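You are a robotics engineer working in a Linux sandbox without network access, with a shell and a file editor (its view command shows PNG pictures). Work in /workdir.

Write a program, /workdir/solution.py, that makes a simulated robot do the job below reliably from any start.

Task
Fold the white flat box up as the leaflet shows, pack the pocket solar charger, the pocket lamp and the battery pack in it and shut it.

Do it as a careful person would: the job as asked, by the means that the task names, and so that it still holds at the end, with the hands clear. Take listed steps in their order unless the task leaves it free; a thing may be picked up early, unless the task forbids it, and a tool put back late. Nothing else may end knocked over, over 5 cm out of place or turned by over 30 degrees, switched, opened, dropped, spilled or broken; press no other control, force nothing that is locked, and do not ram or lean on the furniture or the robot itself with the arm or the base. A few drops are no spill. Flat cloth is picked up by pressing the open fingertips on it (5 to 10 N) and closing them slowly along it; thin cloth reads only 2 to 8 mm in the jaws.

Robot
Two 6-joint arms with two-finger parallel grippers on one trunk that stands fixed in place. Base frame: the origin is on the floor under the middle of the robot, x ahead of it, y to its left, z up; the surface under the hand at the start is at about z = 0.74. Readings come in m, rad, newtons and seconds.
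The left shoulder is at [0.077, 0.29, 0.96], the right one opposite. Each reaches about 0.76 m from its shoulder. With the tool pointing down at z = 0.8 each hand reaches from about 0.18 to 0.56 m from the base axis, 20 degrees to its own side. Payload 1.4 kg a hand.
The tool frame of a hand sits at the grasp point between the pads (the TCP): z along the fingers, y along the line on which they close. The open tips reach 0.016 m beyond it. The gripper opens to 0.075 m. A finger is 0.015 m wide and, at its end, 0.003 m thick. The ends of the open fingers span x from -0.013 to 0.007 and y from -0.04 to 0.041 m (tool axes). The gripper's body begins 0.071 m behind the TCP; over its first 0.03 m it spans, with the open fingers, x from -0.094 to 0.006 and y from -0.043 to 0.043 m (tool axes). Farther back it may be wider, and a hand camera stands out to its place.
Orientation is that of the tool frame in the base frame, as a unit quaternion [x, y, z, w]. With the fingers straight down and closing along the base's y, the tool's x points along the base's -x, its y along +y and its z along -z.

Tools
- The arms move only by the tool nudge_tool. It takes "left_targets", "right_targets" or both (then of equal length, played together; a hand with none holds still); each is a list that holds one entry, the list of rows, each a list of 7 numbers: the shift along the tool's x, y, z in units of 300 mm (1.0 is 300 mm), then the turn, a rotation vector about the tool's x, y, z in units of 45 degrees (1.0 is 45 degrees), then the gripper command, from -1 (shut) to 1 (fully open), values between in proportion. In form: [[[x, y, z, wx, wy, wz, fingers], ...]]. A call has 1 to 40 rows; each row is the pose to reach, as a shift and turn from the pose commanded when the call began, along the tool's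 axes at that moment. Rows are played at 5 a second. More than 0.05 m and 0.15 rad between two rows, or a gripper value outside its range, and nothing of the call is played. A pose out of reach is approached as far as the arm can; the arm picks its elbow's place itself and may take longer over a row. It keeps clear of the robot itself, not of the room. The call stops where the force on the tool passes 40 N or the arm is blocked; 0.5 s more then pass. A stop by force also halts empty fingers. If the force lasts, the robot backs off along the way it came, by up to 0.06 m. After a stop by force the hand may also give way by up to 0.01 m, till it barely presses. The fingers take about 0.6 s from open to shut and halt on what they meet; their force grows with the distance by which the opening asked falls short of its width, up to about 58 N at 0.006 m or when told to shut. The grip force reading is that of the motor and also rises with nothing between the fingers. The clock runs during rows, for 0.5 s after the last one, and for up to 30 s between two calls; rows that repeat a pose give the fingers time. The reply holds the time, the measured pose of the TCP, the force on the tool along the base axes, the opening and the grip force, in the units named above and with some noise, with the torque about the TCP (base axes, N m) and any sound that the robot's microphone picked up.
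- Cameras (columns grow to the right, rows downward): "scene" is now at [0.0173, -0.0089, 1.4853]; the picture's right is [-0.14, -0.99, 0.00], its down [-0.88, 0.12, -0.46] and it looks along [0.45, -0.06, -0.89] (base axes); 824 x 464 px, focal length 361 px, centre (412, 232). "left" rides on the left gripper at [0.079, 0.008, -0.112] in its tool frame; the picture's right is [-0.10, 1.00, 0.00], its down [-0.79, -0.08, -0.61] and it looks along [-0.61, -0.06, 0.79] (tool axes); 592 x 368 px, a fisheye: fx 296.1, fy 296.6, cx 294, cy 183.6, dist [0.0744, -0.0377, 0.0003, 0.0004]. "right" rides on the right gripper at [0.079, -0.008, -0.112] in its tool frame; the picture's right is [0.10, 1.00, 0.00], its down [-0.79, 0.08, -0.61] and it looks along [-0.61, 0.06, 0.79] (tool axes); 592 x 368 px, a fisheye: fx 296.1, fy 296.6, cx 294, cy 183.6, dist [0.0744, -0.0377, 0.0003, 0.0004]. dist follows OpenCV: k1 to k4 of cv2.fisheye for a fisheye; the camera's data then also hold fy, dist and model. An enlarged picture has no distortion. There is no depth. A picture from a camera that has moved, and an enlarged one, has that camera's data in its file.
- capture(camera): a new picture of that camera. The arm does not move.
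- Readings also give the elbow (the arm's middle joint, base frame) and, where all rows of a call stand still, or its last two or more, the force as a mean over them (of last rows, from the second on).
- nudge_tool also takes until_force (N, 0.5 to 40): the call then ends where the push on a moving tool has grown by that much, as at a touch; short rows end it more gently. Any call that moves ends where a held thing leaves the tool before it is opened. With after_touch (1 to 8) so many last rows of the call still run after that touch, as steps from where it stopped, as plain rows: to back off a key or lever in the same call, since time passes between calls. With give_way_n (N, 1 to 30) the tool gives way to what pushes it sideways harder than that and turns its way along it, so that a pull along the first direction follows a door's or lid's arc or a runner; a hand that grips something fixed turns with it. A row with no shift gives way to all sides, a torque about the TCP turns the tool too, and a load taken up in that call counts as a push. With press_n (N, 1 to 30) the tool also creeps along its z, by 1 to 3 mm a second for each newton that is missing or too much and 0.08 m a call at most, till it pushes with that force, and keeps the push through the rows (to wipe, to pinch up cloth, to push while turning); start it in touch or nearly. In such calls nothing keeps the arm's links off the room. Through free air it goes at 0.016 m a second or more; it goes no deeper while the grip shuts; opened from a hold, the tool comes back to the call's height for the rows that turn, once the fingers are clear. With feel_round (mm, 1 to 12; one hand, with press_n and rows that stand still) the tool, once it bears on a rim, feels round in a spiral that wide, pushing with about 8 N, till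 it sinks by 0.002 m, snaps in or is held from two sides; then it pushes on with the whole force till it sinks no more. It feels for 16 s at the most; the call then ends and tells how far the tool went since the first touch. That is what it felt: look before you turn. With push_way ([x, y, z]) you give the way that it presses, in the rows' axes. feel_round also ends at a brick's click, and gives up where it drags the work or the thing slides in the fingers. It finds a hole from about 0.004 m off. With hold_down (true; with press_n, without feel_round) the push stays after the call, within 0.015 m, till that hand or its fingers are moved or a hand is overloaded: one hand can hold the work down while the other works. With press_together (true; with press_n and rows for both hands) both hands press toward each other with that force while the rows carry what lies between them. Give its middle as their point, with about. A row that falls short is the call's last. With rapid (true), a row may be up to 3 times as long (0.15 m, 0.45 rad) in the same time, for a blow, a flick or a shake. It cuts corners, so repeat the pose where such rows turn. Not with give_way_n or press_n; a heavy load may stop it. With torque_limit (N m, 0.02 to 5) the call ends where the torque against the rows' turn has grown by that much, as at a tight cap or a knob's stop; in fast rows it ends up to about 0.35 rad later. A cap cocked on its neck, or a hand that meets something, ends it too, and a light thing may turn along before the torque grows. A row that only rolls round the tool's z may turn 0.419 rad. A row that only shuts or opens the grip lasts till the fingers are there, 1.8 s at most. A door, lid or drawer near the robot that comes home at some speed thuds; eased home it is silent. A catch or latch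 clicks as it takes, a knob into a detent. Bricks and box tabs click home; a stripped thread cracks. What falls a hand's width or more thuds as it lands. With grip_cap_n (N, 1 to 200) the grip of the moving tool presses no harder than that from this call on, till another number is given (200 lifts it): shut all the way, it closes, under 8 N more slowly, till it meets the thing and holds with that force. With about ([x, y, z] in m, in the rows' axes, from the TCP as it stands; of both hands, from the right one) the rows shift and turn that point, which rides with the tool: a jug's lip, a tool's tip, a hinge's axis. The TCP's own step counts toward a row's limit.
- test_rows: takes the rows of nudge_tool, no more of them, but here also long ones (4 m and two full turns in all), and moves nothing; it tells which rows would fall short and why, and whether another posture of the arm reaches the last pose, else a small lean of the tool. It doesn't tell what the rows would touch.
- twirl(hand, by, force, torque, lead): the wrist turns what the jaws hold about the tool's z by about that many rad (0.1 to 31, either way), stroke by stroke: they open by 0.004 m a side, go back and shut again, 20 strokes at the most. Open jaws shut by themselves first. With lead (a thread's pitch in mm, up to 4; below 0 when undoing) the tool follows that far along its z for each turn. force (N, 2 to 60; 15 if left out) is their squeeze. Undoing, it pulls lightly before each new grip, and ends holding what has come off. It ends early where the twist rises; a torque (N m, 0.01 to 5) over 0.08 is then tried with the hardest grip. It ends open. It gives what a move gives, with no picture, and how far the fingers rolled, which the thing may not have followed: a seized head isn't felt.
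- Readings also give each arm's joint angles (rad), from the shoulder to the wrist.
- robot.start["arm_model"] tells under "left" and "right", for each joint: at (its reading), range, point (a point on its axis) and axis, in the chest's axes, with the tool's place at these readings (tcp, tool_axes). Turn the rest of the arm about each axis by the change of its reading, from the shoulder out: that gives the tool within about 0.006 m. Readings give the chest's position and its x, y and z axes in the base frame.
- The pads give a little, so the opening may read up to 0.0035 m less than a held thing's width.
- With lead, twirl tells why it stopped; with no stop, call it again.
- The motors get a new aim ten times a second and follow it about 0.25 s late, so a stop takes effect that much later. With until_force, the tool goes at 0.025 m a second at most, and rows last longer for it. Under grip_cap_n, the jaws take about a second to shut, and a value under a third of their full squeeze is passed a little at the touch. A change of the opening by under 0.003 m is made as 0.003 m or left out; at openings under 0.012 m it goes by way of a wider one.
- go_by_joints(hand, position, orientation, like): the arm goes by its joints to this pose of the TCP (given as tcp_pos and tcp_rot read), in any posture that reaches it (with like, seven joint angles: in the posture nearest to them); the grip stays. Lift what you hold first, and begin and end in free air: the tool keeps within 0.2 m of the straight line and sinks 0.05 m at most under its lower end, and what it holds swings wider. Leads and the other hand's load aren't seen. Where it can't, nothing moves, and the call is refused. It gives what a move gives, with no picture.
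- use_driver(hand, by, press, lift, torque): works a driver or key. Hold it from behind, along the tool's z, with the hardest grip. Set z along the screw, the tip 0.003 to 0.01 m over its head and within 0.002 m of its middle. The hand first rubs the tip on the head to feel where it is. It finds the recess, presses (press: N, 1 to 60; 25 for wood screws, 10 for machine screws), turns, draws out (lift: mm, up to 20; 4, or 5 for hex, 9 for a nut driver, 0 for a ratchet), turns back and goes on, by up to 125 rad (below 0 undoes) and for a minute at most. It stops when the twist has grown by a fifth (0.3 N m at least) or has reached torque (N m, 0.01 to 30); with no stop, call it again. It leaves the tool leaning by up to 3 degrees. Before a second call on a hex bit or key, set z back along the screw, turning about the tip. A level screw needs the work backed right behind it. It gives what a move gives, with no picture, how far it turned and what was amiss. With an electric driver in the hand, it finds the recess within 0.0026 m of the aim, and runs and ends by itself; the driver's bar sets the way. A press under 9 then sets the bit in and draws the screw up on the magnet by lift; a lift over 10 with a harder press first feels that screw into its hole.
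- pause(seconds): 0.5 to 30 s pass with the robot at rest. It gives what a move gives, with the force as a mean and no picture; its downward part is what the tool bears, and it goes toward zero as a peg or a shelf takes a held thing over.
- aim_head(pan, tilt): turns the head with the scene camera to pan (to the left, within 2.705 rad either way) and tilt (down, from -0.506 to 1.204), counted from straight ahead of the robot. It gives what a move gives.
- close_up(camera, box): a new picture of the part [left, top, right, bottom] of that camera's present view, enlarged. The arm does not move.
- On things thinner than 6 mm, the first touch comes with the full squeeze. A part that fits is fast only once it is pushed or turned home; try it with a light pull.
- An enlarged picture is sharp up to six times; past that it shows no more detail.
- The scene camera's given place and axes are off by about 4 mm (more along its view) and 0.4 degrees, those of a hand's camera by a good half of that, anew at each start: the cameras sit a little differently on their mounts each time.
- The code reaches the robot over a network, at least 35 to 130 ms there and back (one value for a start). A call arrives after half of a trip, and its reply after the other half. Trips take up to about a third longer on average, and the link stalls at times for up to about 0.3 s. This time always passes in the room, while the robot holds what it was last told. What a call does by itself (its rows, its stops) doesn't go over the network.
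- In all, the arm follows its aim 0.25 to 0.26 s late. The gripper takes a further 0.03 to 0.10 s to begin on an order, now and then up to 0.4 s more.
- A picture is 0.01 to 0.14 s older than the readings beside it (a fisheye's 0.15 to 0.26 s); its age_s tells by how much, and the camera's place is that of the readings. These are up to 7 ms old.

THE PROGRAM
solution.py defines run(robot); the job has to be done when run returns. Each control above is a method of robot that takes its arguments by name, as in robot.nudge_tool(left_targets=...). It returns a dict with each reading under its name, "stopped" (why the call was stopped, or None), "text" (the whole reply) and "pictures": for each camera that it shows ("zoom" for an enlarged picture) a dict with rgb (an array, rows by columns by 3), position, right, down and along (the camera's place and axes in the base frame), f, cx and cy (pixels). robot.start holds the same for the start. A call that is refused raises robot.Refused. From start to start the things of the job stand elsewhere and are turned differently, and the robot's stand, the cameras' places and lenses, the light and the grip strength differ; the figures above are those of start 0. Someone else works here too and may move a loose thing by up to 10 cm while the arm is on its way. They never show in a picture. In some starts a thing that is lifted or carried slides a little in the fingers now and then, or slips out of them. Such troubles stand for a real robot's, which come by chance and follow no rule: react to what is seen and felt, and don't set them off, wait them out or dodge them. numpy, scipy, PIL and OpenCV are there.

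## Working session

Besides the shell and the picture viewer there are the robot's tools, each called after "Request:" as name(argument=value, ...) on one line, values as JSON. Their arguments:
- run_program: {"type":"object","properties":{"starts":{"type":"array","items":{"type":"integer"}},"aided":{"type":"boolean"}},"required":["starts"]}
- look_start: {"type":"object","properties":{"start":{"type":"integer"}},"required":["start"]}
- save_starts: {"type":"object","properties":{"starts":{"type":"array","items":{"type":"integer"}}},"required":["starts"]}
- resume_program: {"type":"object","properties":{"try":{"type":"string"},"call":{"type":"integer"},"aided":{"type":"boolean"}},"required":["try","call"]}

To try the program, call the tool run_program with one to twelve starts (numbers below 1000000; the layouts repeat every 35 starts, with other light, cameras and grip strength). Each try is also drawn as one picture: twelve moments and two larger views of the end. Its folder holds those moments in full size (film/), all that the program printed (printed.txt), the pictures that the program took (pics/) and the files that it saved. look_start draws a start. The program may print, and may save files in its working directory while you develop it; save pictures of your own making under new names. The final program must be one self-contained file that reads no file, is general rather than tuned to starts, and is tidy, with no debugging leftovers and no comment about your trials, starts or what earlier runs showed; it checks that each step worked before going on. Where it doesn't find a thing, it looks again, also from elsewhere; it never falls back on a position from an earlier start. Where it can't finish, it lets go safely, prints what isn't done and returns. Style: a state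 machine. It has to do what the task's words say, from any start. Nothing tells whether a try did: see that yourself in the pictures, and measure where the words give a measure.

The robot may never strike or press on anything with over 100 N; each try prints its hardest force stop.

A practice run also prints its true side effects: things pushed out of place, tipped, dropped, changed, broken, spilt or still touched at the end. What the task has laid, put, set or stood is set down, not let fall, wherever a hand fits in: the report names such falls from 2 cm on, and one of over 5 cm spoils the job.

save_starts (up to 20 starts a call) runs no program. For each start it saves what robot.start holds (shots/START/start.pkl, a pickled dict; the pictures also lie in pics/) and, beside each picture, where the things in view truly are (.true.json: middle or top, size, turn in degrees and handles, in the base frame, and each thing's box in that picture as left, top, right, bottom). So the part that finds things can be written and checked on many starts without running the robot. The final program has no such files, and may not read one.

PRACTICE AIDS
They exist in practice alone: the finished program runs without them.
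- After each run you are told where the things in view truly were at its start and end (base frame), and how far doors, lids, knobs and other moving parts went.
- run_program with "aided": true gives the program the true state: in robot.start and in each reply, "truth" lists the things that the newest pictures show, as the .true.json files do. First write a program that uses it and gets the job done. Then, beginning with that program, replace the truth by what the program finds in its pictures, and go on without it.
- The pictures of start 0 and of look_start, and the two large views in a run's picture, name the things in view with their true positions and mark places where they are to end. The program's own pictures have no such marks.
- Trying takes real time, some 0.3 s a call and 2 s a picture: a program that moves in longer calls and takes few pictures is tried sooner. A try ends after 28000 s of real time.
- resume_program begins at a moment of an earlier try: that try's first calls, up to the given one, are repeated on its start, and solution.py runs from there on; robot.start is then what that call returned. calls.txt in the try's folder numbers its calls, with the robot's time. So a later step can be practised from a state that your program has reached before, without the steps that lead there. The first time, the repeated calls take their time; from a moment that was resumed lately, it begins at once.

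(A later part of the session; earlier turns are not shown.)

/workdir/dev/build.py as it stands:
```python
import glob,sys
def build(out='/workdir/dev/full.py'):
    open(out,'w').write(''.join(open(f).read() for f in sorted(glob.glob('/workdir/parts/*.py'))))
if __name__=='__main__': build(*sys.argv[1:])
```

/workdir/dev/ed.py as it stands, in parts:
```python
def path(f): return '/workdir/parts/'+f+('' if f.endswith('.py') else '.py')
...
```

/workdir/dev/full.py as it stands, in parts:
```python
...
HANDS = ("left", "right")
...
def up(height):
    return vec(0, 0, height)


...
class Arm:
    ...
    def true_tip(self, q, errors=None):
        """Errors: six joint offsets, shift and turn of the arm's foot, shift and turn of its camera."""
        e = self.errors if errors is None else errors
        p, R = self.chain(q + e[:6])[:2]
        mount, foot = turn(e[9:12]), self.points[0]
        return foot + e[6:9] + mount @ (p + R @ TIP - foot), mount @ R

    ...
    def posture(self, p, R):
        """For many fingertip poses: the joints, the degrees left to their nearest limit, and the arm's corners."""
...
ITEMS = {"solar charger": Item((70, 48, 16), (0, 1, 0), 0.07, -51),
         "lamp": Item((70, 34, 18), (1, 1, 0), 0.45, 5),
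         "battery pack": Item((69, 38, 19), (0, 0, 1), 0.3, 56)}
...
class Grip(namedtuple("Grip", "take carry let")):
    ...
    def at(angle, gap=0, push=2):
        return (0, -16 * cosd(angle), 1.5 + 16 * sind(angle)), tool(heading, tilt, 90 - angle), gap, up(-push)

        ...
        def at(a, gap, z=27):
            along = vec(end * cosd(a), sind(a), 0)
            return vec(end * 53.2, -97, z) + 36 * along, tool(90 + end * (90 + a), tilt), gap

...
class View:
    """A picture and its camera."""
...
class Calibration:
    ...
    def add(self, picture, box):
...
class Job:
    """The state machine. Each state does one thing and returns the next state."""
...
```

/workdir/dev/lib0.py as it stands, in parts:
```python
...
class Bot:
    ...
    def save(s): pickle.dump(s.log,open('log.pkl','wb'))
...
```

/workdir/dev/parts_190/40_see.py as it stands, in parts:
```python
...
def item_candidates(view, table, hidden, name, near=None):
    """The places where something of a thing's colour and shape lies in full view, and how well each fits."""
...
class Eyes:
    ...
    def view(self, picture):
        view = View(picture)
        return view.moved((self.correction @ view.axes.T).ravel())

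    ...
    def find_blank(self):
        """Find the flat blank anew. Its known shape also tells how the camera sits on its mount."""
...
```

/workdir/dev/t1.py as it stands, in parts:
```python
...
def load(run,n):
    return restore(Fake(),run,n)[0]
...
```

View /workdir/runs/190_start348/film.png

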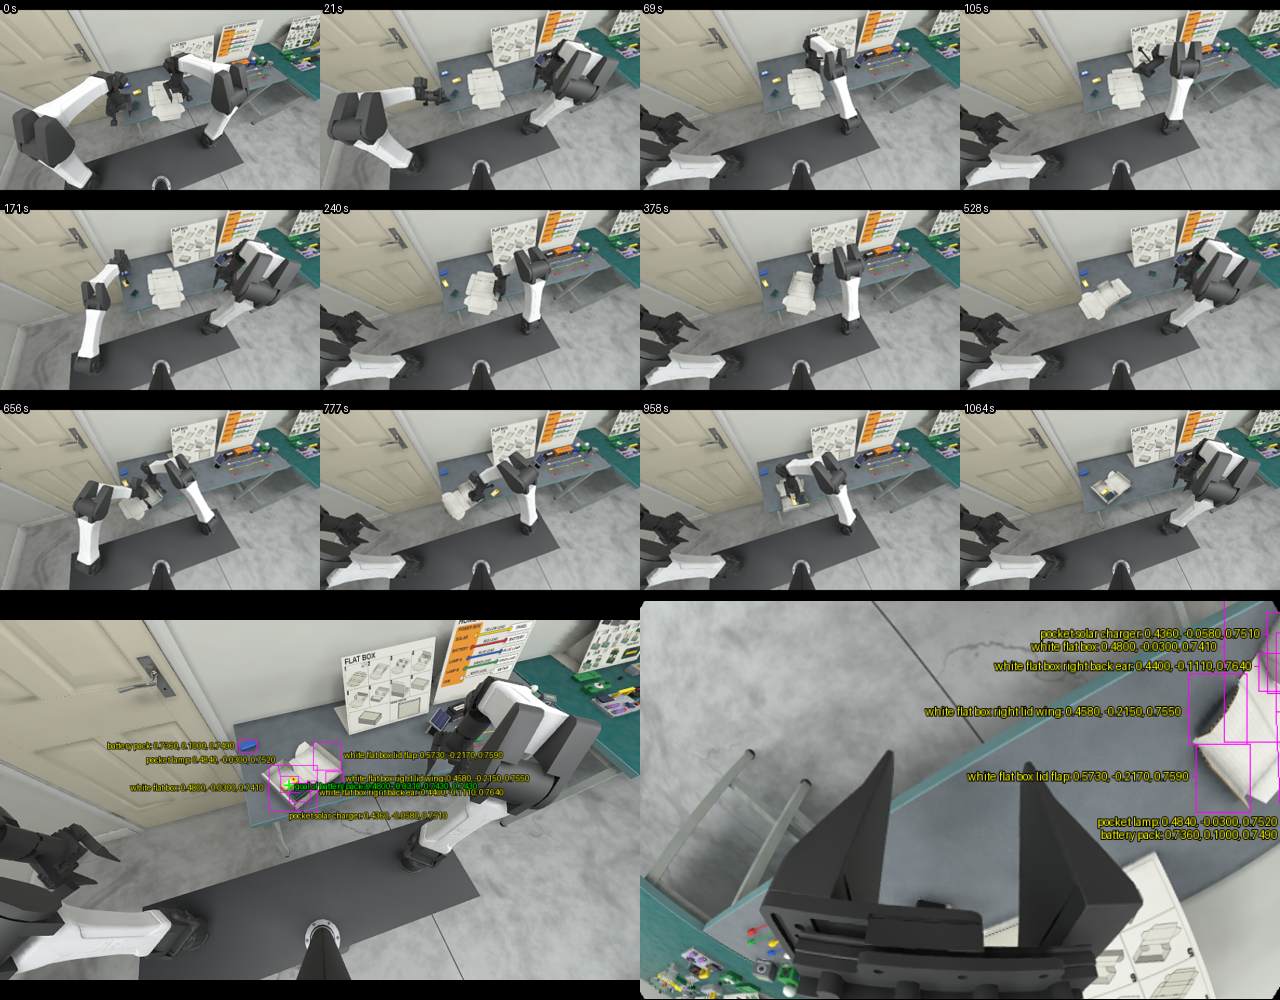

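```bash
cd /workdir; ls runs/190_start348/pics | grep png | sed -n 28,62p | tr '\n' ' '; echo; ls runs/190_start327/pics | grep png | sed -n 28,75p | tr '\n' ' '; cat runs/190_start327/printed.txt; sed -n 70,130p runs/190_start348/calls.txt | tr '\n' ';'; grep -n "Sl\|Sr" -A8 runs/184_start243/trace.txt | head -50
```

```text
082_right.png 085_right.png 088_zoom.png 089_zoom.png 095_left.png 108_zoom.png 109_zoom.png 115_left.png 122_zoom.png 123_zoom.png 129_left.png 143_zoom.png 144_zoom.png 150_left.png 157_zoom.png 158_zoom.png 164_zoom.png 173_zoom.png 179_zoom.png 202_zoom.png 207_zoom.png 235_zoom.png 240_zoom.png 247_zoom.png 248_zoom.png 254_zoom.png 278_zoom.png 279_zoom.png 285_right.png 295_zoom.png 296_zoom.png 302_zoom.png 308_zoom.png 309_zoom.png 314_zoom.png 
079_right.png 083_right.png 086_zoom.png 087_zoom.png 093_zoom.png 102_zoom.png 108_zoom.png 132_zoom.png 137_zoom.png 160_zoom.png 166_zoom.png 171_zoom.png 172_zoom.png 178_zoom.png 202_zoom.png 203_zoom.png 209_right.png 216_zoom.png 217_zoom.png 223_right.png 230_zoom.png 231_zoom.png 238_left.png 249_zoom.png 250_zoom.png 255_left.png 266_zoom.png 267_zoom.png 274_right.png 285_zoom.png 286_zoom.png 292_right.png 304_zoom.png 305_zoom.png 306_scene.png 307_zoom.png 310_scene.png 311_zoom.png 313_scene.png 314_zoom.png 316_scene.png 323_zoom.png 328_zoom.png 329_zoom.png 335_zoom.png 357_zoom.png 358_zoom.png 364_zoom.png While in 'shift': the right jaws read 42.8 mm.
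While in 'shift': the right jaws read 42.8 mm.
While in 'shift': the right jaws read 42.8 mm.
While in 'shift': the solar charger has slipped from the fingers.
The box is folded, packed and shut.
70 113.3 s nudge_tool;71 113.5 s close_up;72 113.8 s close_up;73 118.8 s nudge_tool;74 119.8 s nudge_tool;75 120.8 s nudge_tool;76 121.6 s nudge_tool;77 121.8 s capture;78 122.6 s nudge_tool;79 125.5 s nudge_tool;80 126.5 s nudge_tool;81 131.6 s nudge_tool;82 132.5 s nudge_tool;83 133.3 s nudge_tool;84 136.2 s nudge_tool;85 138.2 s nudge_tool;86 143.1 s nudge_tool;87 143.2 s close_up;88 143.5 s close_up;89 149.0 s nudge_tool;90 150.1 s nudge_tool;91 151.0 s nudge_tool;92 152.0 s nudge_tool;93 152.1 s capture;94 153.1 s nudge_tool;95 155.9 s nudge_tool;96 158.0 s nudge_tool;97 159.7 s nudge_tool;98 164.8 s nudge_tool;99 164.9 s close_up;100 165.1 s close_up;101 170.7 s nudge_tool;102 171.8 s nudge_tool;103 172.6 s nudge_tool;104 173.4 s nudge_tool;105 173.6 s capture;106 174.5 s nudge_tool;107 177.3 s nudge_tool;108 178.8 s nudge_tool;109 180.0 s nudge_tool;110 180.8 s nudge_tool;111 185.8 s nudge_tool;112 186.7 s nudge_tool;113 187.5 s nudge_tool;114 189.6 s nudge_tool;115 190.8 s nudge_tool;116 196.7 s nudge_tool;117 196.9 s close_up;118 197.2 s close_up;119 202.5 s nudge_tool;120 203.8 s nudge_tool;121 204.6 s nudge_tool;122 205.4 s nudge_tool;123 205.6 s capture;124 206.6 s nudge_tool;125 209.4 s nudge_tool;126 211.5 s nudge_tool;127 213.3 s nudge_tool;128 218.4 s nudge_tool;129 218.5 s close_up;130 218.8 s close_up;10:== Sl46:l(600,100) #72 t109 [ 527.  -222.5  171.3] 
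11-  0 #76 l(-51 -246 50) F(-0 0 1) w66.7  
12-  confirm lamp [2.2 1.2 0. ]
13-  0 #78 l(-54 -251 52) F(-4 2 -1) w66.7  
14-  1 #79 l(-55 -250 12) F(-1 0 -0) w32.9  
15-  0 #84 l(-15 -329 14) F(1 1 -0) w32.9  
16-  1 #85 l(-15 -330 90) F(2 0 1) w52.0  
17-  agree #87 0.94
18-  seen #88 [ 527.  -222.5  171.3]  
19:== Sl52:b(400,100) #88 t139 [ 527.  -222.5  171.3] 
20-  0 #92 l(-136 -330 52) F(-2 -0 -0) w75.0  
21-  confirm battery pack [ 4.2  2.5 -2.5]
22-  0 #94 l(-140 -336 54) F(-0 1 0) w75.0  
23-  1 #95 l(-140 -335 12) F(-0 1 -1) w68.3  
24-  0 #100 l(174 -309 12) F(-0 0 1) w68.3  
25-  1 #101 l(175 -308 89) F(-1 -2 0) w75.0  
26-  agree #103 0.94
27-  seen #104 [ 527.  -222.5  171.3]  
--
115:== Sl15:s(500,80) #235 t464 [ 402.5 -151.   -50.2] 
116-  0 #239 l(-96 190 43) F(2 0 -1) w69.9  
117-  confirm solar charger [0. 3. 0.]
118-  0 #241 l(-98 195 43) F(-1 -1 0) w69.9  
119-  1 #242 l(-99 194 6) F(-0 -0 0) w47.1  
120-  0 #247 l(-118 220 7) F(-0 1 1) w47.1  
121-  1 #248 l(-119 219 81) F(1 2 2) w55.2  
122-  agree #250 0.96
123-  seen #250 [ 402.5 -151.   -50.3]  
--
147:== Sr42:s(560,-420) #287 t589 [ 381.5 -171.    19.7] 
148-  0 #291 r(202 194 47) F(2 -0 0) w69.9  
149-  confirm solar charger [3.  0.8 1. ]
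150-  0 #293 r(206 192 47) F(1 1 -0) w69.9  
151-  1 #294 r(206 193 7) F(1 1 -0) w47.4  
152-  0 #299 r(87 -296 11) F(-0 -0 1) w47.4  
153-  1 #300 r(88 -296 85) F(1 0 1) w55.2  
154-  agree #302 0.97
155-  seen #303 [ 381.5 -171.    19.7]  
```

```bash
cd /workdir; python3 - <<'EOF'
from PIL import Image
fs=['190_start348/pics/115_left','190_start348/pics/129_left','190_start348/pics/150_left','190_start327/pics/209_right','190_start327/pics/223_right','190_start327/pics/292_right']
W=Image.new('RGB',(592*3,368*2))
for i,f in enumerate(fs): W.paste(Image.open('runs/'+f+'.png').convert('RGB'),(592*(i%3),368*(i//3)))
W.save('pics/m1.png')
fs=['190_start348/pics/109_zoom','190_start348/pics/123_zoom','190_start348/pics/144_zoom','190_start348/pics/158_zoom','190_start327/pics/203_zoom','190_start327/pics/217_zoom','190_start327/pics/231_zoom','190_start327/pics/286_zoom']
W=Image.new('RGB',(480*4,360*2))
for i,f in enumerate(fs):
    im=Image.open('runs/'+f+'.png').convert('RGB'); im.thumbnail((480,360)); W.paste(im,(480*(i%4),360*(i//4)))
W.save('pics/m2.png')
EOF
sed -n 215,330p parts/40_see.py
```

```text
            for _, *pose in sorted(np.nan_to_num(fits).tolist(), reverse=True):
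                self.box = Frame(*pose)
                self.colours = colours(wide, self.box)
                sight = self.close_up(self.box.outer(RIM), 25)
                self.box = Frame(*sight.place_box(pose, FLAT, 4)[0])
                by, _, share = align(sight.view, self.box, sight.hidden, (6, 0.01), (12, 8, 4, 2.5, 2))
                if share > 0.7:
                    self.correction = self.correction + by.reshape(2, 3) @ sight.view.axes
                    return
        raise Trouble("the flat box is not to be seen")

    def loose(self):
        """The outlines of what may be moved."""
        return ([self.box.outer(outline) for outline in outlines(self.angles).values()]
                + [frame.outer(block(ITEMS[name].size)) for name, frame in self.items.items()])

    def in_tray(self, frame):
        return (abs(self.box.inner(frame.outer(block((60, 25, 0))))[:, :2]) < (54, 97)).all()

    def on_lid(self, frame):
        return (abs(self.box.inner(frame.origin)[:2] - (120, 0)) < (55, 88)).all()

    def box_lies_at(self, box):
        """What lies in the tray or on the open lid goes along with the box."""
        for name, frame in self.items.items():
            if self.in_tray(frame) or self.on_lid(frame):
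                place = box.outer(self.box.inner(frame.origin))
                self.items[name] = Frame(*place[:2], frame.pose[2] + box.pose[2] - self.box.pose[2])
        self.box = box

    def spot(self, sight, names, least):
        """Note where the sight shows the things, and return those that it does not show."""
        missing = []
        for name in names:
            expected = self.items.get(name, self.box).origin
            found = [(fit - np.linalg.norm(frame.origin - expected) / 1000, frame)
                     for frame, fit in item_candidates(sight.view, sight.table, sight.hidden, name)
                     if fit > (0.4 if self.in_tray(frame) else least) and np.linalg.norm(frame.origin - expected) < 600]
            if found:
                self.items[name] = max(found, key=lambda f: f[0])[1]
            else:
                missing.append(name)
        return missing

    def find_items(self, names):
        """Look closely where the things were, then over the whole table, then all round with the hands aside."""
        def missing_from_close(names):
            known = [self.items[name].origin for name in names if name in self.items]
            return self.spot(self.close_up(np.array(known), 70), names, 0.8) if known else names

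        names, usual = missing_from_close(names), self.gaze
        for hand, gazes in ((None, [usual]), ("right", self.GAZES), ("left", self.GAZES)):
            if names and hand:
                self.hands.stand_aside(hand)
            for gaze in gazes:
                if names:
                    self.spot(self.sight(self.capture(gaze)), names, 0.7)
                    names = missing_from_close(names)
        if self.gaze != usual:
            self.capture(usual)
        if names:
            raise Trouble("the %s is not to be seen" % names[0])

    def find_box(self, guesses, free):
        """Fit the box's pose and free angles where it was, or else wherever it is. Gives the sight that showed it."""
        pose, fits = self.box.pose, []
        for gaze in (None, self.gaze, *self.GAZES):
            if gaze:
                wide = self.sight(self.capture(gaze)).ignore(self.items)
                starts = [(start, angles) for angles in guesses for start in box_candidates(wide.view, angles)]
                starts = [start for start in starts
                          if start[1]["back wall"] < 55 or cosd(start[0][2] - self.box.pose[2]) > 0]
                starts += [(self.box.pose + (x, y, 0), guesses[0]) for x in (-60, 0, 60) for y in (-60, 0, 60)]
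                pose = max((wide.place_box(*start) for start in starts), key=lambda fit: fit[1])[0]
            sight = self.close_up(Frame(*pose).outer(np.concatenate([footprint(angles) for angles in guesses])), 25)
            pose, angles = sight.ignore(self.items).fit_box(pose, guesses, free)
            fits.append((np.nan_to_num(sight.agreement(pose, angles)), sight, pose, angles))
            if fits[-1][0] > 0.85:
                break
        agreement, sight, pose, angles = max(fits, key=lambda fit: fit[0])
        if agreement < 0.75:
            raise Trouble("the box is not to be seen")
        self.box_lies_at(Frame(*pose[:2], wrap(pose[2])))
        self.angles = angles
        return sight

    def doubt(self, name, frame):
        """Break off over a thing that seems moved, unless a good look has already shown that it lies just there."""
        before, self.doubted[name] = self.doubted.get(name), frame
        if (not before or np.linalg.norm(before.origin - frame.origin) > 4
                or abs(sind(before.pose[2] - frame.pose[2])) > 0.07):
            raise Trouble("the %s seems to have been moved" % name)

    def confirm_box(self):
        """With the hands over the box, see that it still lies where it was."""
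        sight = self.close_up(self.box.outer(footprint(self.angles)), 25).ignore(self.items)
        if sight.agreement(self.box.pose, self.angles) < 0.72:
            self.doubt("box", self.box)

    def confirm_item(self, name, calibration):
        """With a hand over a thing, see through that hand's camera just where it lies."""
        hand, frame = calibration.arm.name, self.items[name]
        view, _ = calibration.view(self.hands.call("capture", camera=hand)["pictures"][hand])
        seen, fit = max(item_candidates(view, np.median(calibration.tables, 0), 0, name, frame),
                        key=lambda found: found[1], default=(frame, 0))
        turned = fit > 0.85 and abs(seen.pose[2] - frame.pose[2]) > 15
        if fit < 0.6 or np.linalg.norm(seen.origin - frame.origin) > 16 or turned:
            self.doubt(name, frame)
            return frame
        return seen if fit > 0.85 else frame
```

View /workdir/pics/m1.png

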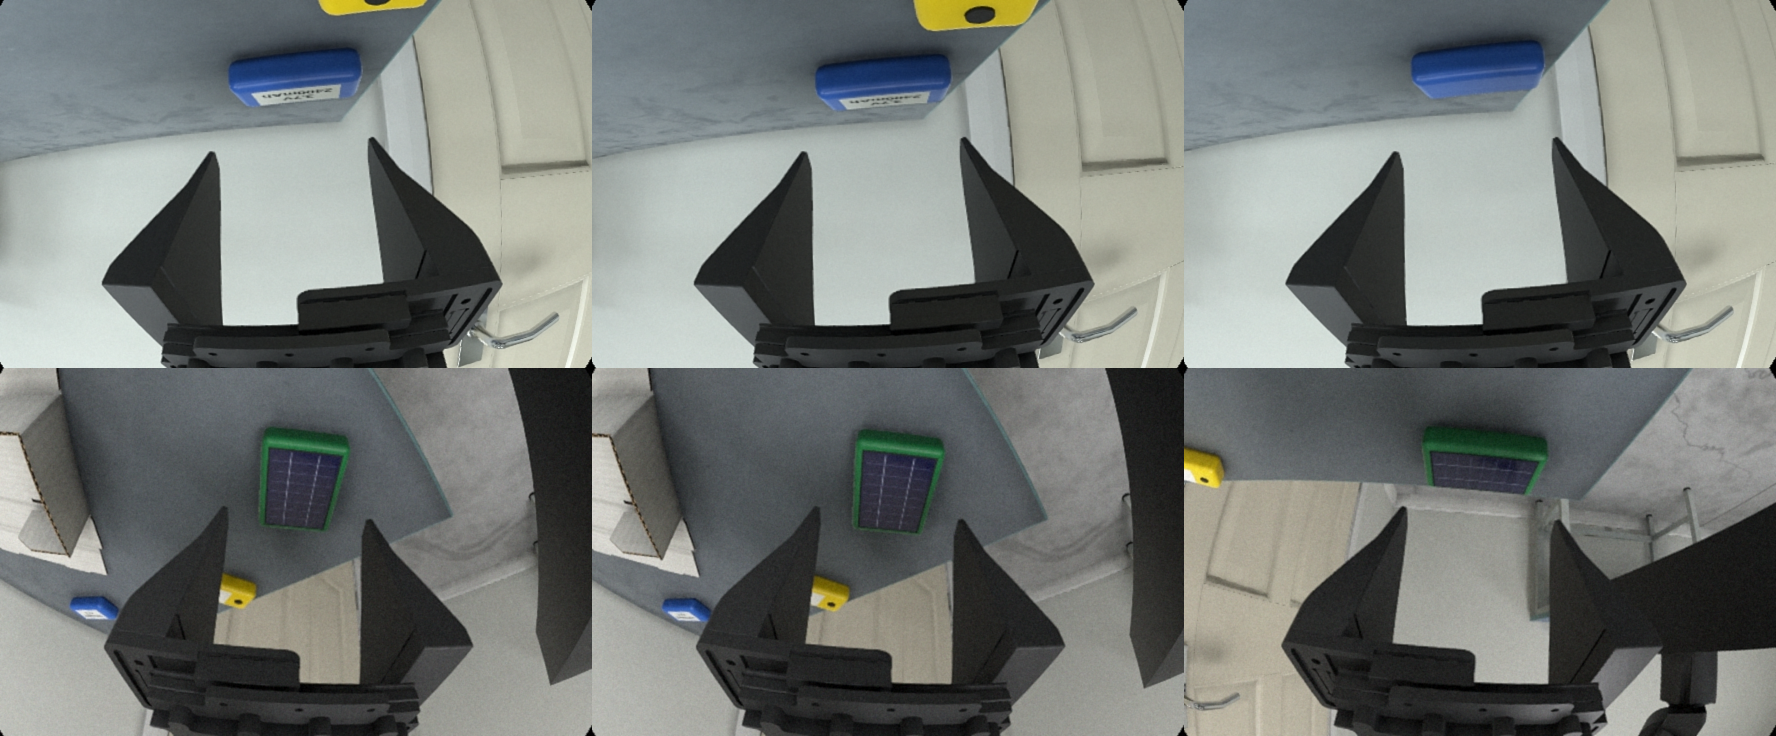

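View /workdir/pics/m2.png

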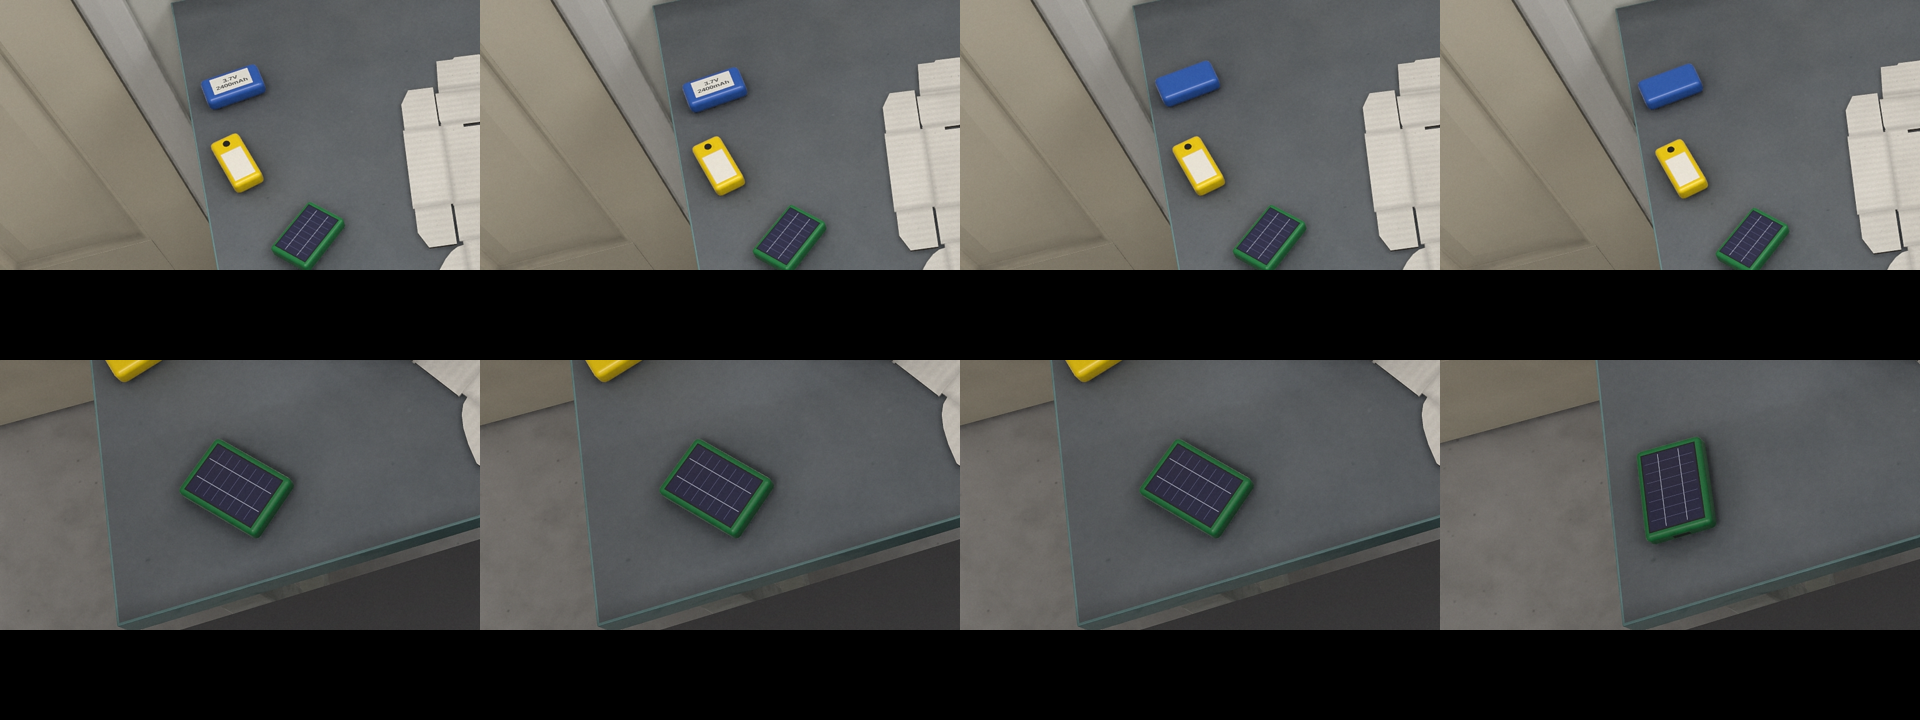

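```bash
cd /workdir; grep -n "def item_candidates" -B22 -A48 parts/40_see.py; grep -n "def drop" -A8 parts/20_skills.py; grep -n "def clearance" -A22 parts/29_room.py; cat dev/t1.py; cat runs/190_start348/pics/115_left.json; sed -n 78,86p parts/15_box.py
```

```text
51-            paint(shape, (outline @ rz(yaw).T)[:, 1::-1] / CELL + 60, 1)
52-        ring = cv2.dilate(shape, np.ones((7, 7))) - shape
53-        lining = shape - cv2.erode(shape, np.ones((7, 7)))
54-        fit = cv2.matchTemplate(light, np.float32(lining / lining.sum() - ring / ring.sum()), cv2.TM_CCORR)
55-        fit *= view.shows(pixels) & (np.linalg.norm(PLAN, axis=-1) < 900)
56-        fits.append((fit.max(), *PLAN.reshape(-1, 3)[fit.argmax(), :2], yaw))
57-    chosen = []
58-    for _, *pose in sorted(fits, reverse=True):
59-        if all(abs(wrap(pose[2] - other[2])) > 25 for other in chosen):
60-            chosen.append(pose)
61-    return chosen[:count]
62-
63-
64-def colours(view, box):
65-    """The tones of the table around the flat blank, and those of the blank."""
66-    picture = tones(view.rgb)
67-    ring, lining = (view.pixels(box.outer(RIM + k * RIM_NORMALS)) for k in (16, -12))
68-    around = sample(picture, ring[view.shows(ring)])
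69-    table = np.median(around[around[:, 1] >= np.percentile(around[:, 1], 35)], 0)
70-    return table, np.median(sample(picture, lining[view.shows(lining)]), 0)
71-
72-
73:def item_candidates(view, table, hidden, name, near=None):
74-    """The places where something of a thing's colour and shape lies in full view, and how well each fits."""
75-    item, found = ITEMS[name], []
76-    own, corners = np.array(item.colour, bool), block(item.size, -1)
77-    balanced = view.rgb * np.exp(vec(1, 0, -1) * (table[1] - 0.1) / 2 - table[0])
78-    vivid = balanced[..., own].min(-1) - balanced[..., ~own].max(-1) > item.strength
79-    mask = cv2.morphologyEx(np.uint8(vivid & (hidden == 0)), cv2.MORPH_CLOSE, np.ones((5, 5)))
80-    for outline in cv2.findContours(mask, cv2.RETR_EXTERNAL, cv2.CHAIN_APPROX_SIMPLE)[0]:
81-        hull = np.float32(cv2.convexHull(outline)[:, 0])
82-        middle, sides, yaw = cv2.minAreaRect(np.float32(view.ground(hull, item.size[2] / 2)[:, :2]))
83-        size = sides[0] * sides[1] / (item.size[0] * item.size[1])
84-        if size < 0.3 or (size > 2.2 and not near) or not view.shows(hull, 1).all():
85-            continue
86-
87-        def overlap(pose):
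88-            model = cv2.convexHull(np.float32(view.pixels(Frame(*pose).outer(corners))))
89-            shared = cv2.intersectConvexConvex(model, hull)[0]
90-            return shared / (cv2.contourArea(model) + cv2.contourArea(hull) - shared)
91-
92-        starts = [near.pose] if near else [(*middle, yaw), (*middle, yaw + 90)]
93-        pose, fit = max((climb(overlap, start, (4, 4, 8), 5) for start in starts), key=lambda f: f[1])
94-        found.append((Frame(*pose), fit))
95-    return found
96-
97-
98-class Sight:
99-    """A picture of the head camera, read for where it shows card and where bare table."""
100-
101-    def __init__(self, view, table, white, arms, room):
102-        self.view, self.table, self.white = view, table, white
103-        self.hidden = np.zeros(view.rgb.shape[:2], np.uint8)
104-        for balls in arms:
105-            sizes = (Arm.RADII + 14) * view.focal[0] / np.maximum((balls - view.place) @ view.axes[:, 2], 50)
106-            for pixel, size in zip(np.clip(view.pixels(balls), -9999, 9999), sizes):
107-                cv2.circle(self.hidden, tuple(map(int, pixel)), int(size), 1, -1)
108-        paint_hull(self.hidden, view.pixels(np.maximum(PLATFORM, (60, -np.inf, 0))), 1)
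109-        clear = self.hidden == 0
110-        if room:
111-            ground = view.ground(np.stack(np.meshgrid(*map(np.arange, view.size)), -1))
112-            clear &= lookup((room.inside > 5) & (distance_from(room.taken) > 5), ground)
113-        light, blue = np.moveaxis((tones(view.rgb) - table) / (white - table), -1, 0)
114-        self.card = np.float32(np.clip(4 * np.maximum(light, 0.85 * blue) - 2.1, -1, 1) * clear)
115-        brown = white[1] - tones(view.rgb, 1.3)[..., 1]
116-        self.brown = np.float32(np.clip(brown / 0.25, 0, 1) * (brown < 0.8) * (self.hidden == 0))
117-
118-    def ignore(self, items):
119-        for name, frame in items.items():
120-            for image in (self.card, self.brown):
121-                paint_hull(image, self.view.pixels(frame.outer(block(ITEMS[name].size, 4))), 0)
71:def drop(R, gap, down=(0, 0, -1)):
72-    """How far the lowest corner of the fingers lies under their middle."""
73-    return max(down @ R @ (x, y, 0) for x in (-13, 7) for y in (-gap / 2 - 3, gap / 2 + 3))
74-
75-
76-def set_of(bent):
77-    """The angle that a crease springs back to."""
78-    return 0.62 * (bent - 12)
79-
70:    def clearance(self, balls, push=0):
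71-        """The room that an arm has to the things, the robot's platform and the table."""
72-        balls, radii = balls[..., :Arm.BELOW_ELBOW, :], Arm.RADII[:Arm.BELOW_ELBOW]
73-        platform = np.linalg.norm(np.maximum(balls[..., ::2] - PLATFORM[0, ::2], 0), axis=-1) - 2 * push
74-        room = (np.minimum(platform, self.distance(balls)) - radii).min(-1)
75-        return np.minimum(room, 2 * ((balls[..., 2] - radii)[..., Arm.FINGERS:Arm.HAND].min(-1) - 3))
from dj import *
import re,glob
class Fake:
    Refused=Exception; start={}
def load(run,n):
    return restore(Fake(),run,n)[0]
def leads(j,task):
    out=[]
    for role,ways in enumerate(task.poses):
        a=j.hands.arms[task.hands[role]]; m=(0,0)
        for w in j.eyes.box.ways(ways):
            if np.linalg.norm(w.force)>3:
                q=a.solve(w.p,w.R,a.posture(w.p,w.R)[0])[0]; at,R,points,axes=a.chain(q)
                lead=np.cross(axes,at+R@TIP-points)@w.force/a.STIFFNESS
                m=max(m,(round(np.linalg.norm(a.chain(q+lead)[0]-at)),round(np.linalg.norm(w.force))))
        out.append(m)
    return out
if __name__=='__main__':
  for f in sorted(glob.glob('/workdir/runs/1[5-7]*/trace.txt')):
    run=f.split('/')[-2]
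    if not os.path.exists('/workdir/runs/%s/ck/room.pkl'%run) or not any(k in run for k in ('167_','173_','start161','start207')): continue
    o=[]
    for m in re.finditer(r'== (\w+)/([lr])\d+ #(\d+) t\d+ \[.*\] (\d+)',open(f).read()):
        try: j=load(run,int(m.group(3)))
        except Exception as e: continue
        steps=[s for st in make_stages() for s in st if ''.join(w[0] for w in s.name.split()[-2:] if w!='the')==m.group(1) and not s.item]
        T=steps[0].tasks(j.planner)
        if int(m.group(4))<len(T): o.append('%s%s%s'%(m.group(1),m.group(4),str(leads(j,T[int(m.group(4))])).replace(' ','')))
    print(run,*o)
  far=footprint({**FLAT,'left side':82,'left front ear':-12,'left back ear':-12}); far=far[far[:,2]>8]
  far=np.array([(u,100+z*0.14,z) for u in range(-110,106,5) for z in (15,30,45)])
  for heading,holder in ((0,0),(0,-90),(0,90),(0,-45),(180,90),(180,-90),(180,180)):
    print(heading,holder,[round(float((KDTree(far).query(b)[0]-Arm.RADII[:13]).min())) for tilt in (12,24,36) for b in [Arm.hand(vec(-30,55,3),ry(tilt*cosd(heading))@rx(-22)@tool(holder),0)]])
{"position": [0.5639, 0.0824, 0.8122], "right": [-0.0353, 0.9992, -0.0177], "down": [-0.0136, 0.0172, 0.9998], "along": [0.9993, 0.0355, 0.013], "f": 296.1, "cx": 294.0, "cy": 183.6, "fy": 296.6, "dist": [0.0744, -0.0377, 0.0003, 0.0004], "model": "fisheye", "age_s": 0.184}def block(size, margin=0):
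    """Points around the foot and the top of a thing that lies on the table."""
    u, v = size[0] / 2 + margin, size[1] / 2 + margin
    outline = both_halves([(-u, 1), (-u, v - 3), (3 - u, v), (-u / 3, v), (u / 3, v), (u - 3, v), (u, v - 3), (u, 1)])
    return np.array([(*p, z) for p in outline for z in (2, size[2] - 1)])
```

Request:
save_starts(starts=[348,327])

```text
shots/348: start.pkl, pics/000_scene.true.json, pics/000_right.true.json, pics/000_left.true.json
shots/327: start.pkl, pics/000_scene.true.json, pics/000_right.true.json, pics/000_left.true.json
```

```bash
cd /workdir; python3 dev/build.py; sed -n 178,215p parts/40_see.py; grep -n "def climb" -A18 parts/*.py; cat > dev/t3.py <<'EOF'
import sys,pickle,glob,json,os; sys.path.insert(0,'/workdir/dev')
from full import *
from PIL import Image
np.set_printoptions(precision=1,suppress=True,linewidth=200)
def pic(f):
    d=json.load(open(f[:-4]+'.json')); d['rgb']=np.array(Image.open(f).convert('RGB')); return d
class Fake:
    Refused=Exception
    def __init__(s,run):
        s.start=pickle.load(open('/workdir/shots/%s/start.pkl'%run.split('start')[1],'rb'))
        s.files=[f for f in sorted(glob.glob('/workdir/runs/%s/pics/*.png'%run),key=lambda f:int(os.path.basename(f).split('_')[0])) if '/000_' not in f]
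    def take(s,kind):
        f=next(f for f in s.files if kind in f); s.files=s.files[s.files.index(f)+1:]; return {'text':'','pictures':{kind:pic(f)}}
    def capture(s,camera): return s.take(camera)
    def close_up(s,camera,box): return s.take('zoom')
    def aim_head(s,**k): return {'text':''}
def setup(run):
    r=Fake(run); j=Job(r); j.hands.figures=lambda:[]
    j.eyes.find_blank(); shots={}
    for h in HANDS:
        c=j.calibrations[h]; a=c.arm; fs=[f for f in r.files if f.endswith(h+'.png')]
        def prep(p,a=a,c=c):
            v=View(p); R=v.axes@c.lens.axes.T; e=a.errors; a.errors=np.zeros(18); a.read_q=a.posture(v.place-R@c.lens.place,R)[0]; a.errors=e; return p
        for f in fs[:9]: c.add(prep(pic(f)),j.eyes.box)
        shots[h]=[(os.path.basename(f),c.view(prep(pic(f)))) for f in fs[9:]]
    return j,shots
if __name__=='__main__':
  for run in sys.argv[1:]:
    j,shots=setup(run); pickle.dump((shots,j.calibrations),open('/workdir/pics/%s.pkl'%run,'wb'))
    for h in HANDS:
        c=j.calibrations[h]; print(run,h,len(c.sightings),np.degrees(c.arm.errors[:6]),c.arm.errors[6:9])
        for f,(v,q) in shots[h]:
            tip,R=c.arm.true_tip(q); best=None
            for n in ITEMS:
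                for fr,fit in item_candidates(v,np.median(c.tables,0),0,n):
                    d=np.linalg.norm((fr.origin-tip)[:2])
                    if d<40 and (best is None or d<best[0]): best=(d,n,fr)
            if not best: print(f,'none'); continue
            _,n,fr=best; o=[]
            for dz in range(-12,19,3):
                w=v.at(v.place+up(dz),v.axes); o.append(max((x for x in item_candidates(w,np.median(c.tables,0),0,n,fr)),key=lambda x:x[1],default=(fr,0)))
            k=int(np.argmax([x[1] for x in o]))
            print(' ',f,n[:5],tip.round(),'tilt %.0f'%np.degrees(np.arccos(-R[2,2])),'dz',-12+3*k,'fit %.3f at0 %.3f'%(o[k][1],o[4][1]),'shift',o[k][0].pose-o[4][0].pose)
EOF
(python3 dev/t3.py 190_start348 > /tmp/a.txt 2>&1 &) ; python3 dev/t3.py 190_start327; sleep 3; cat /tmp/a.txt
```

```text
    GAZES = ((-0.3, 1.1), (0.25, 1.1), (-0.85, 1.1), (-0.3, 0.85))

    def __init__(self, hands):
        self.hands, self.correction, self.gaze = hands, np.zeros((2, 3)), None
        self.wide = self.colours = self.room = self.box = None
        self.angles, self.items, self.doubted = dict(FLAT), {}, {}

    def view(self, picture):
        view = View(picture)
        return view.moved((self.correction @ view.axes.T).ravel())

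    def sight(self, picture, arms=None):
        return Sight(self.view(picture), *self.colours, arms or self.hands.figures(), self.room)

    def capture(self, gaze):
        if gaze != self.gaze:
            self.hands.call("aim_head", pan=gaze[0], tilt=gaze[1])
        self.gaze, self.wide = gaze, self.hands.call("capture", camera="scene")["pictures"]["scene"]
        return self.wide

    def close_up(self, points, margin):
        wide = self.view(self.wide)
        pixels = wide.pixels(np.concatenate([points + (x, y, 0) for x in (-margin, margin) for y in (-margin, margin)]))
        half = wide.size * np.clip((np.ptp(pixels, axis=0) / wide.size).max(), 0.2, 1) / 2
        middle = np.clip((pixels.min(0) + pixels.max(0)) / 2, half, wide.size - half)
        box = [int(edge) for edge in (*(middle - half), *(middle + half))]
        return self.sight(self.hands.call("close_up", camera="scene", box=box)["pictures"]["zoom"])

    def find_blank(self):
        """Find the flat blank anew. Its known shape also tells how the camera sits on its mount."""
        for gaze in self.GAZES:
            wide, fits = self.view(self.capture(gaze)), []
            for pose in box_candidates(wide, FLAT):
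                self.colours = colours(wide, Frame(*pose))
                sight = self.sight(self.wide)
                pose = sight.place_box(pose, FLAT)[0]
                fits.append((sight.agreement(pose, FLAT), *pose))
            for _, *pose in sorted(np.nan_to_num(fits).tolist(), reverse=True):
parts/40_see.py:27:def climb(score, x, steps, rounds):
parts/40_see.py-28-    """The best place near x, by ever smaller steps along each axis."""
parts/40_see.py-29-    x, steps, best = np.array(x, float), np.array(steps, float), score(x)
parts/40_see.py-30-    for _ in range(rounds):
parts/40_see.py-31-        for _ in range(5):
parts/40_see.py-32-            before = best
parts/40_see.py-33-            for step in np.r_[np.diag(steps), -np.diag(steps)]:
parts/40_see.py-34-                value = score(x + step)
parts/40_see.py-35-                if value > best:
parts/40_see.py-36-                    x, best = x + step, value
parts/40_see.py-37-            if best == before:
parts/40_see.py-38-                break
parts/40_see.py-39-        steps /= 2
parts/40_see.py-40-    return x, best
parts/40_see.py-41-
parts/40_see.py-42-
parts/40_see.py-43-def box_candidates(view, angles, count=3):
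parts/40_see.py-44-    """Poses at which the box, a bright shape on dark ground, fits the picture best."""
parts/40_see.py-45-    pixels = view.pixels(PLAN)
190_start327 left 9 [-0.1  0.4  0.1 -1.6 -0.5 -1.6] [ 4.4 -1.  -3.6]
  238_left.png solar [296. 161.  43.] tilt 0 dz 0 fit 0.974 at0 0.974 shift [0. 0. 0.]
  255_left.png lamp [426. 204.  44.] tilt 15 dz 0 fit 0.954 at0 0.954 shift [0. 0. 0.]
  510_left.png lamp [542. 200.  44.] tilt 30 dz 0 fit 0.959 at0 0.959 shift [0. 0. 0.]
  604_left.png lamp [634. 203.  44.] tilt 30 dz 0 fit 0.962 at0 0.962 shift [0. 0. 0.]
  620_left.png batte [624. 135.  40.] tilt 30 dz 3 fit 0.965 at0 0.962 shift [ 2.5 -1.8 -0.5]
190_start327 right 9 [-0.2  0.5  0.2  7.1 -1.7  1. ] [ 38.8  -3.4 -10. ]
  209_right.png solar [286. 148.  44.] tilt 15 dz -3 fit 0.975 at0 0.968 shift [-1.  -1.5  0. ]
  223_right.png solar [287. 147.  42.] tilt 15 dz -3 fit 0.980 at0 0.966 shift [-1.  -1.8  0. ]
  274_right.png solar [315. 200.  45.] tilt 15 dz -6 fit 0.973 at0 0.950 shift [1. 0. 0.]
  292_right.png solar [302. 189.  50.] tilt 36 dz 0 fit 0.985 at0 0.985 shift [0. 0. 0.]
  587_right.png solar [ 301. -405.   43.] tilt 0 dz -3 fit 0.978 at0 0.959 shift [-1.2  0.2  0. ]
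190_start348 left 9 [ 0.1  1.4  0.   1.4  2.7 -3.5] [ -1.2 -11.7  -0.4]
  095_left.png lamp [610.  18.  47.] tilt 46 dz 3 fit 0.966 at0 0.934 shift [ 1.5 -4.8 -0.5]
  115_left.png batte [708.  87.  51.] tilt 52 dz 6 fit 0.911 at0 0.844 shift [13.   1.2  0.5]
  129_left.png batte [708.  88.  47.] tilt 54 dz 9 fit 0.817 at0 0.722 shift [23.5 -2.   1.5]
  150_left.png batte [719.  94.  55.] tilt 54 dz 6 fit 0.902 at0 0.849 shift [13.5  1.8  0. ]
  407_left.png lamp [608. 102.  47.] tilt 42 dz 3 fit 0.968 at0 0.942 shift [ 3.8  0.8 -0.5]
190_start348 right 9 [ 0.2  0.4  0.5  1.4  0.7 -0.6] [ 5.5 -5.3 -1.6]
  285_right.png solar [485.  51.  48.] tilt 46 dz 3 fit 0.851 at0 0.845 shift [ 4.  -1.5  0. ]
479_right.png none
  490_right.png solar [ 506. -402.   45.] tilt 0 dz -3 fit 0.968 at0 0.963 shift [0.5 0.8 0. ]
  507_right.png lamp [ 393. -252.   44.] tilt 0 dz -3 fit 0.947 at0 0.946 shift [-0.2  0.8  0. ]
```

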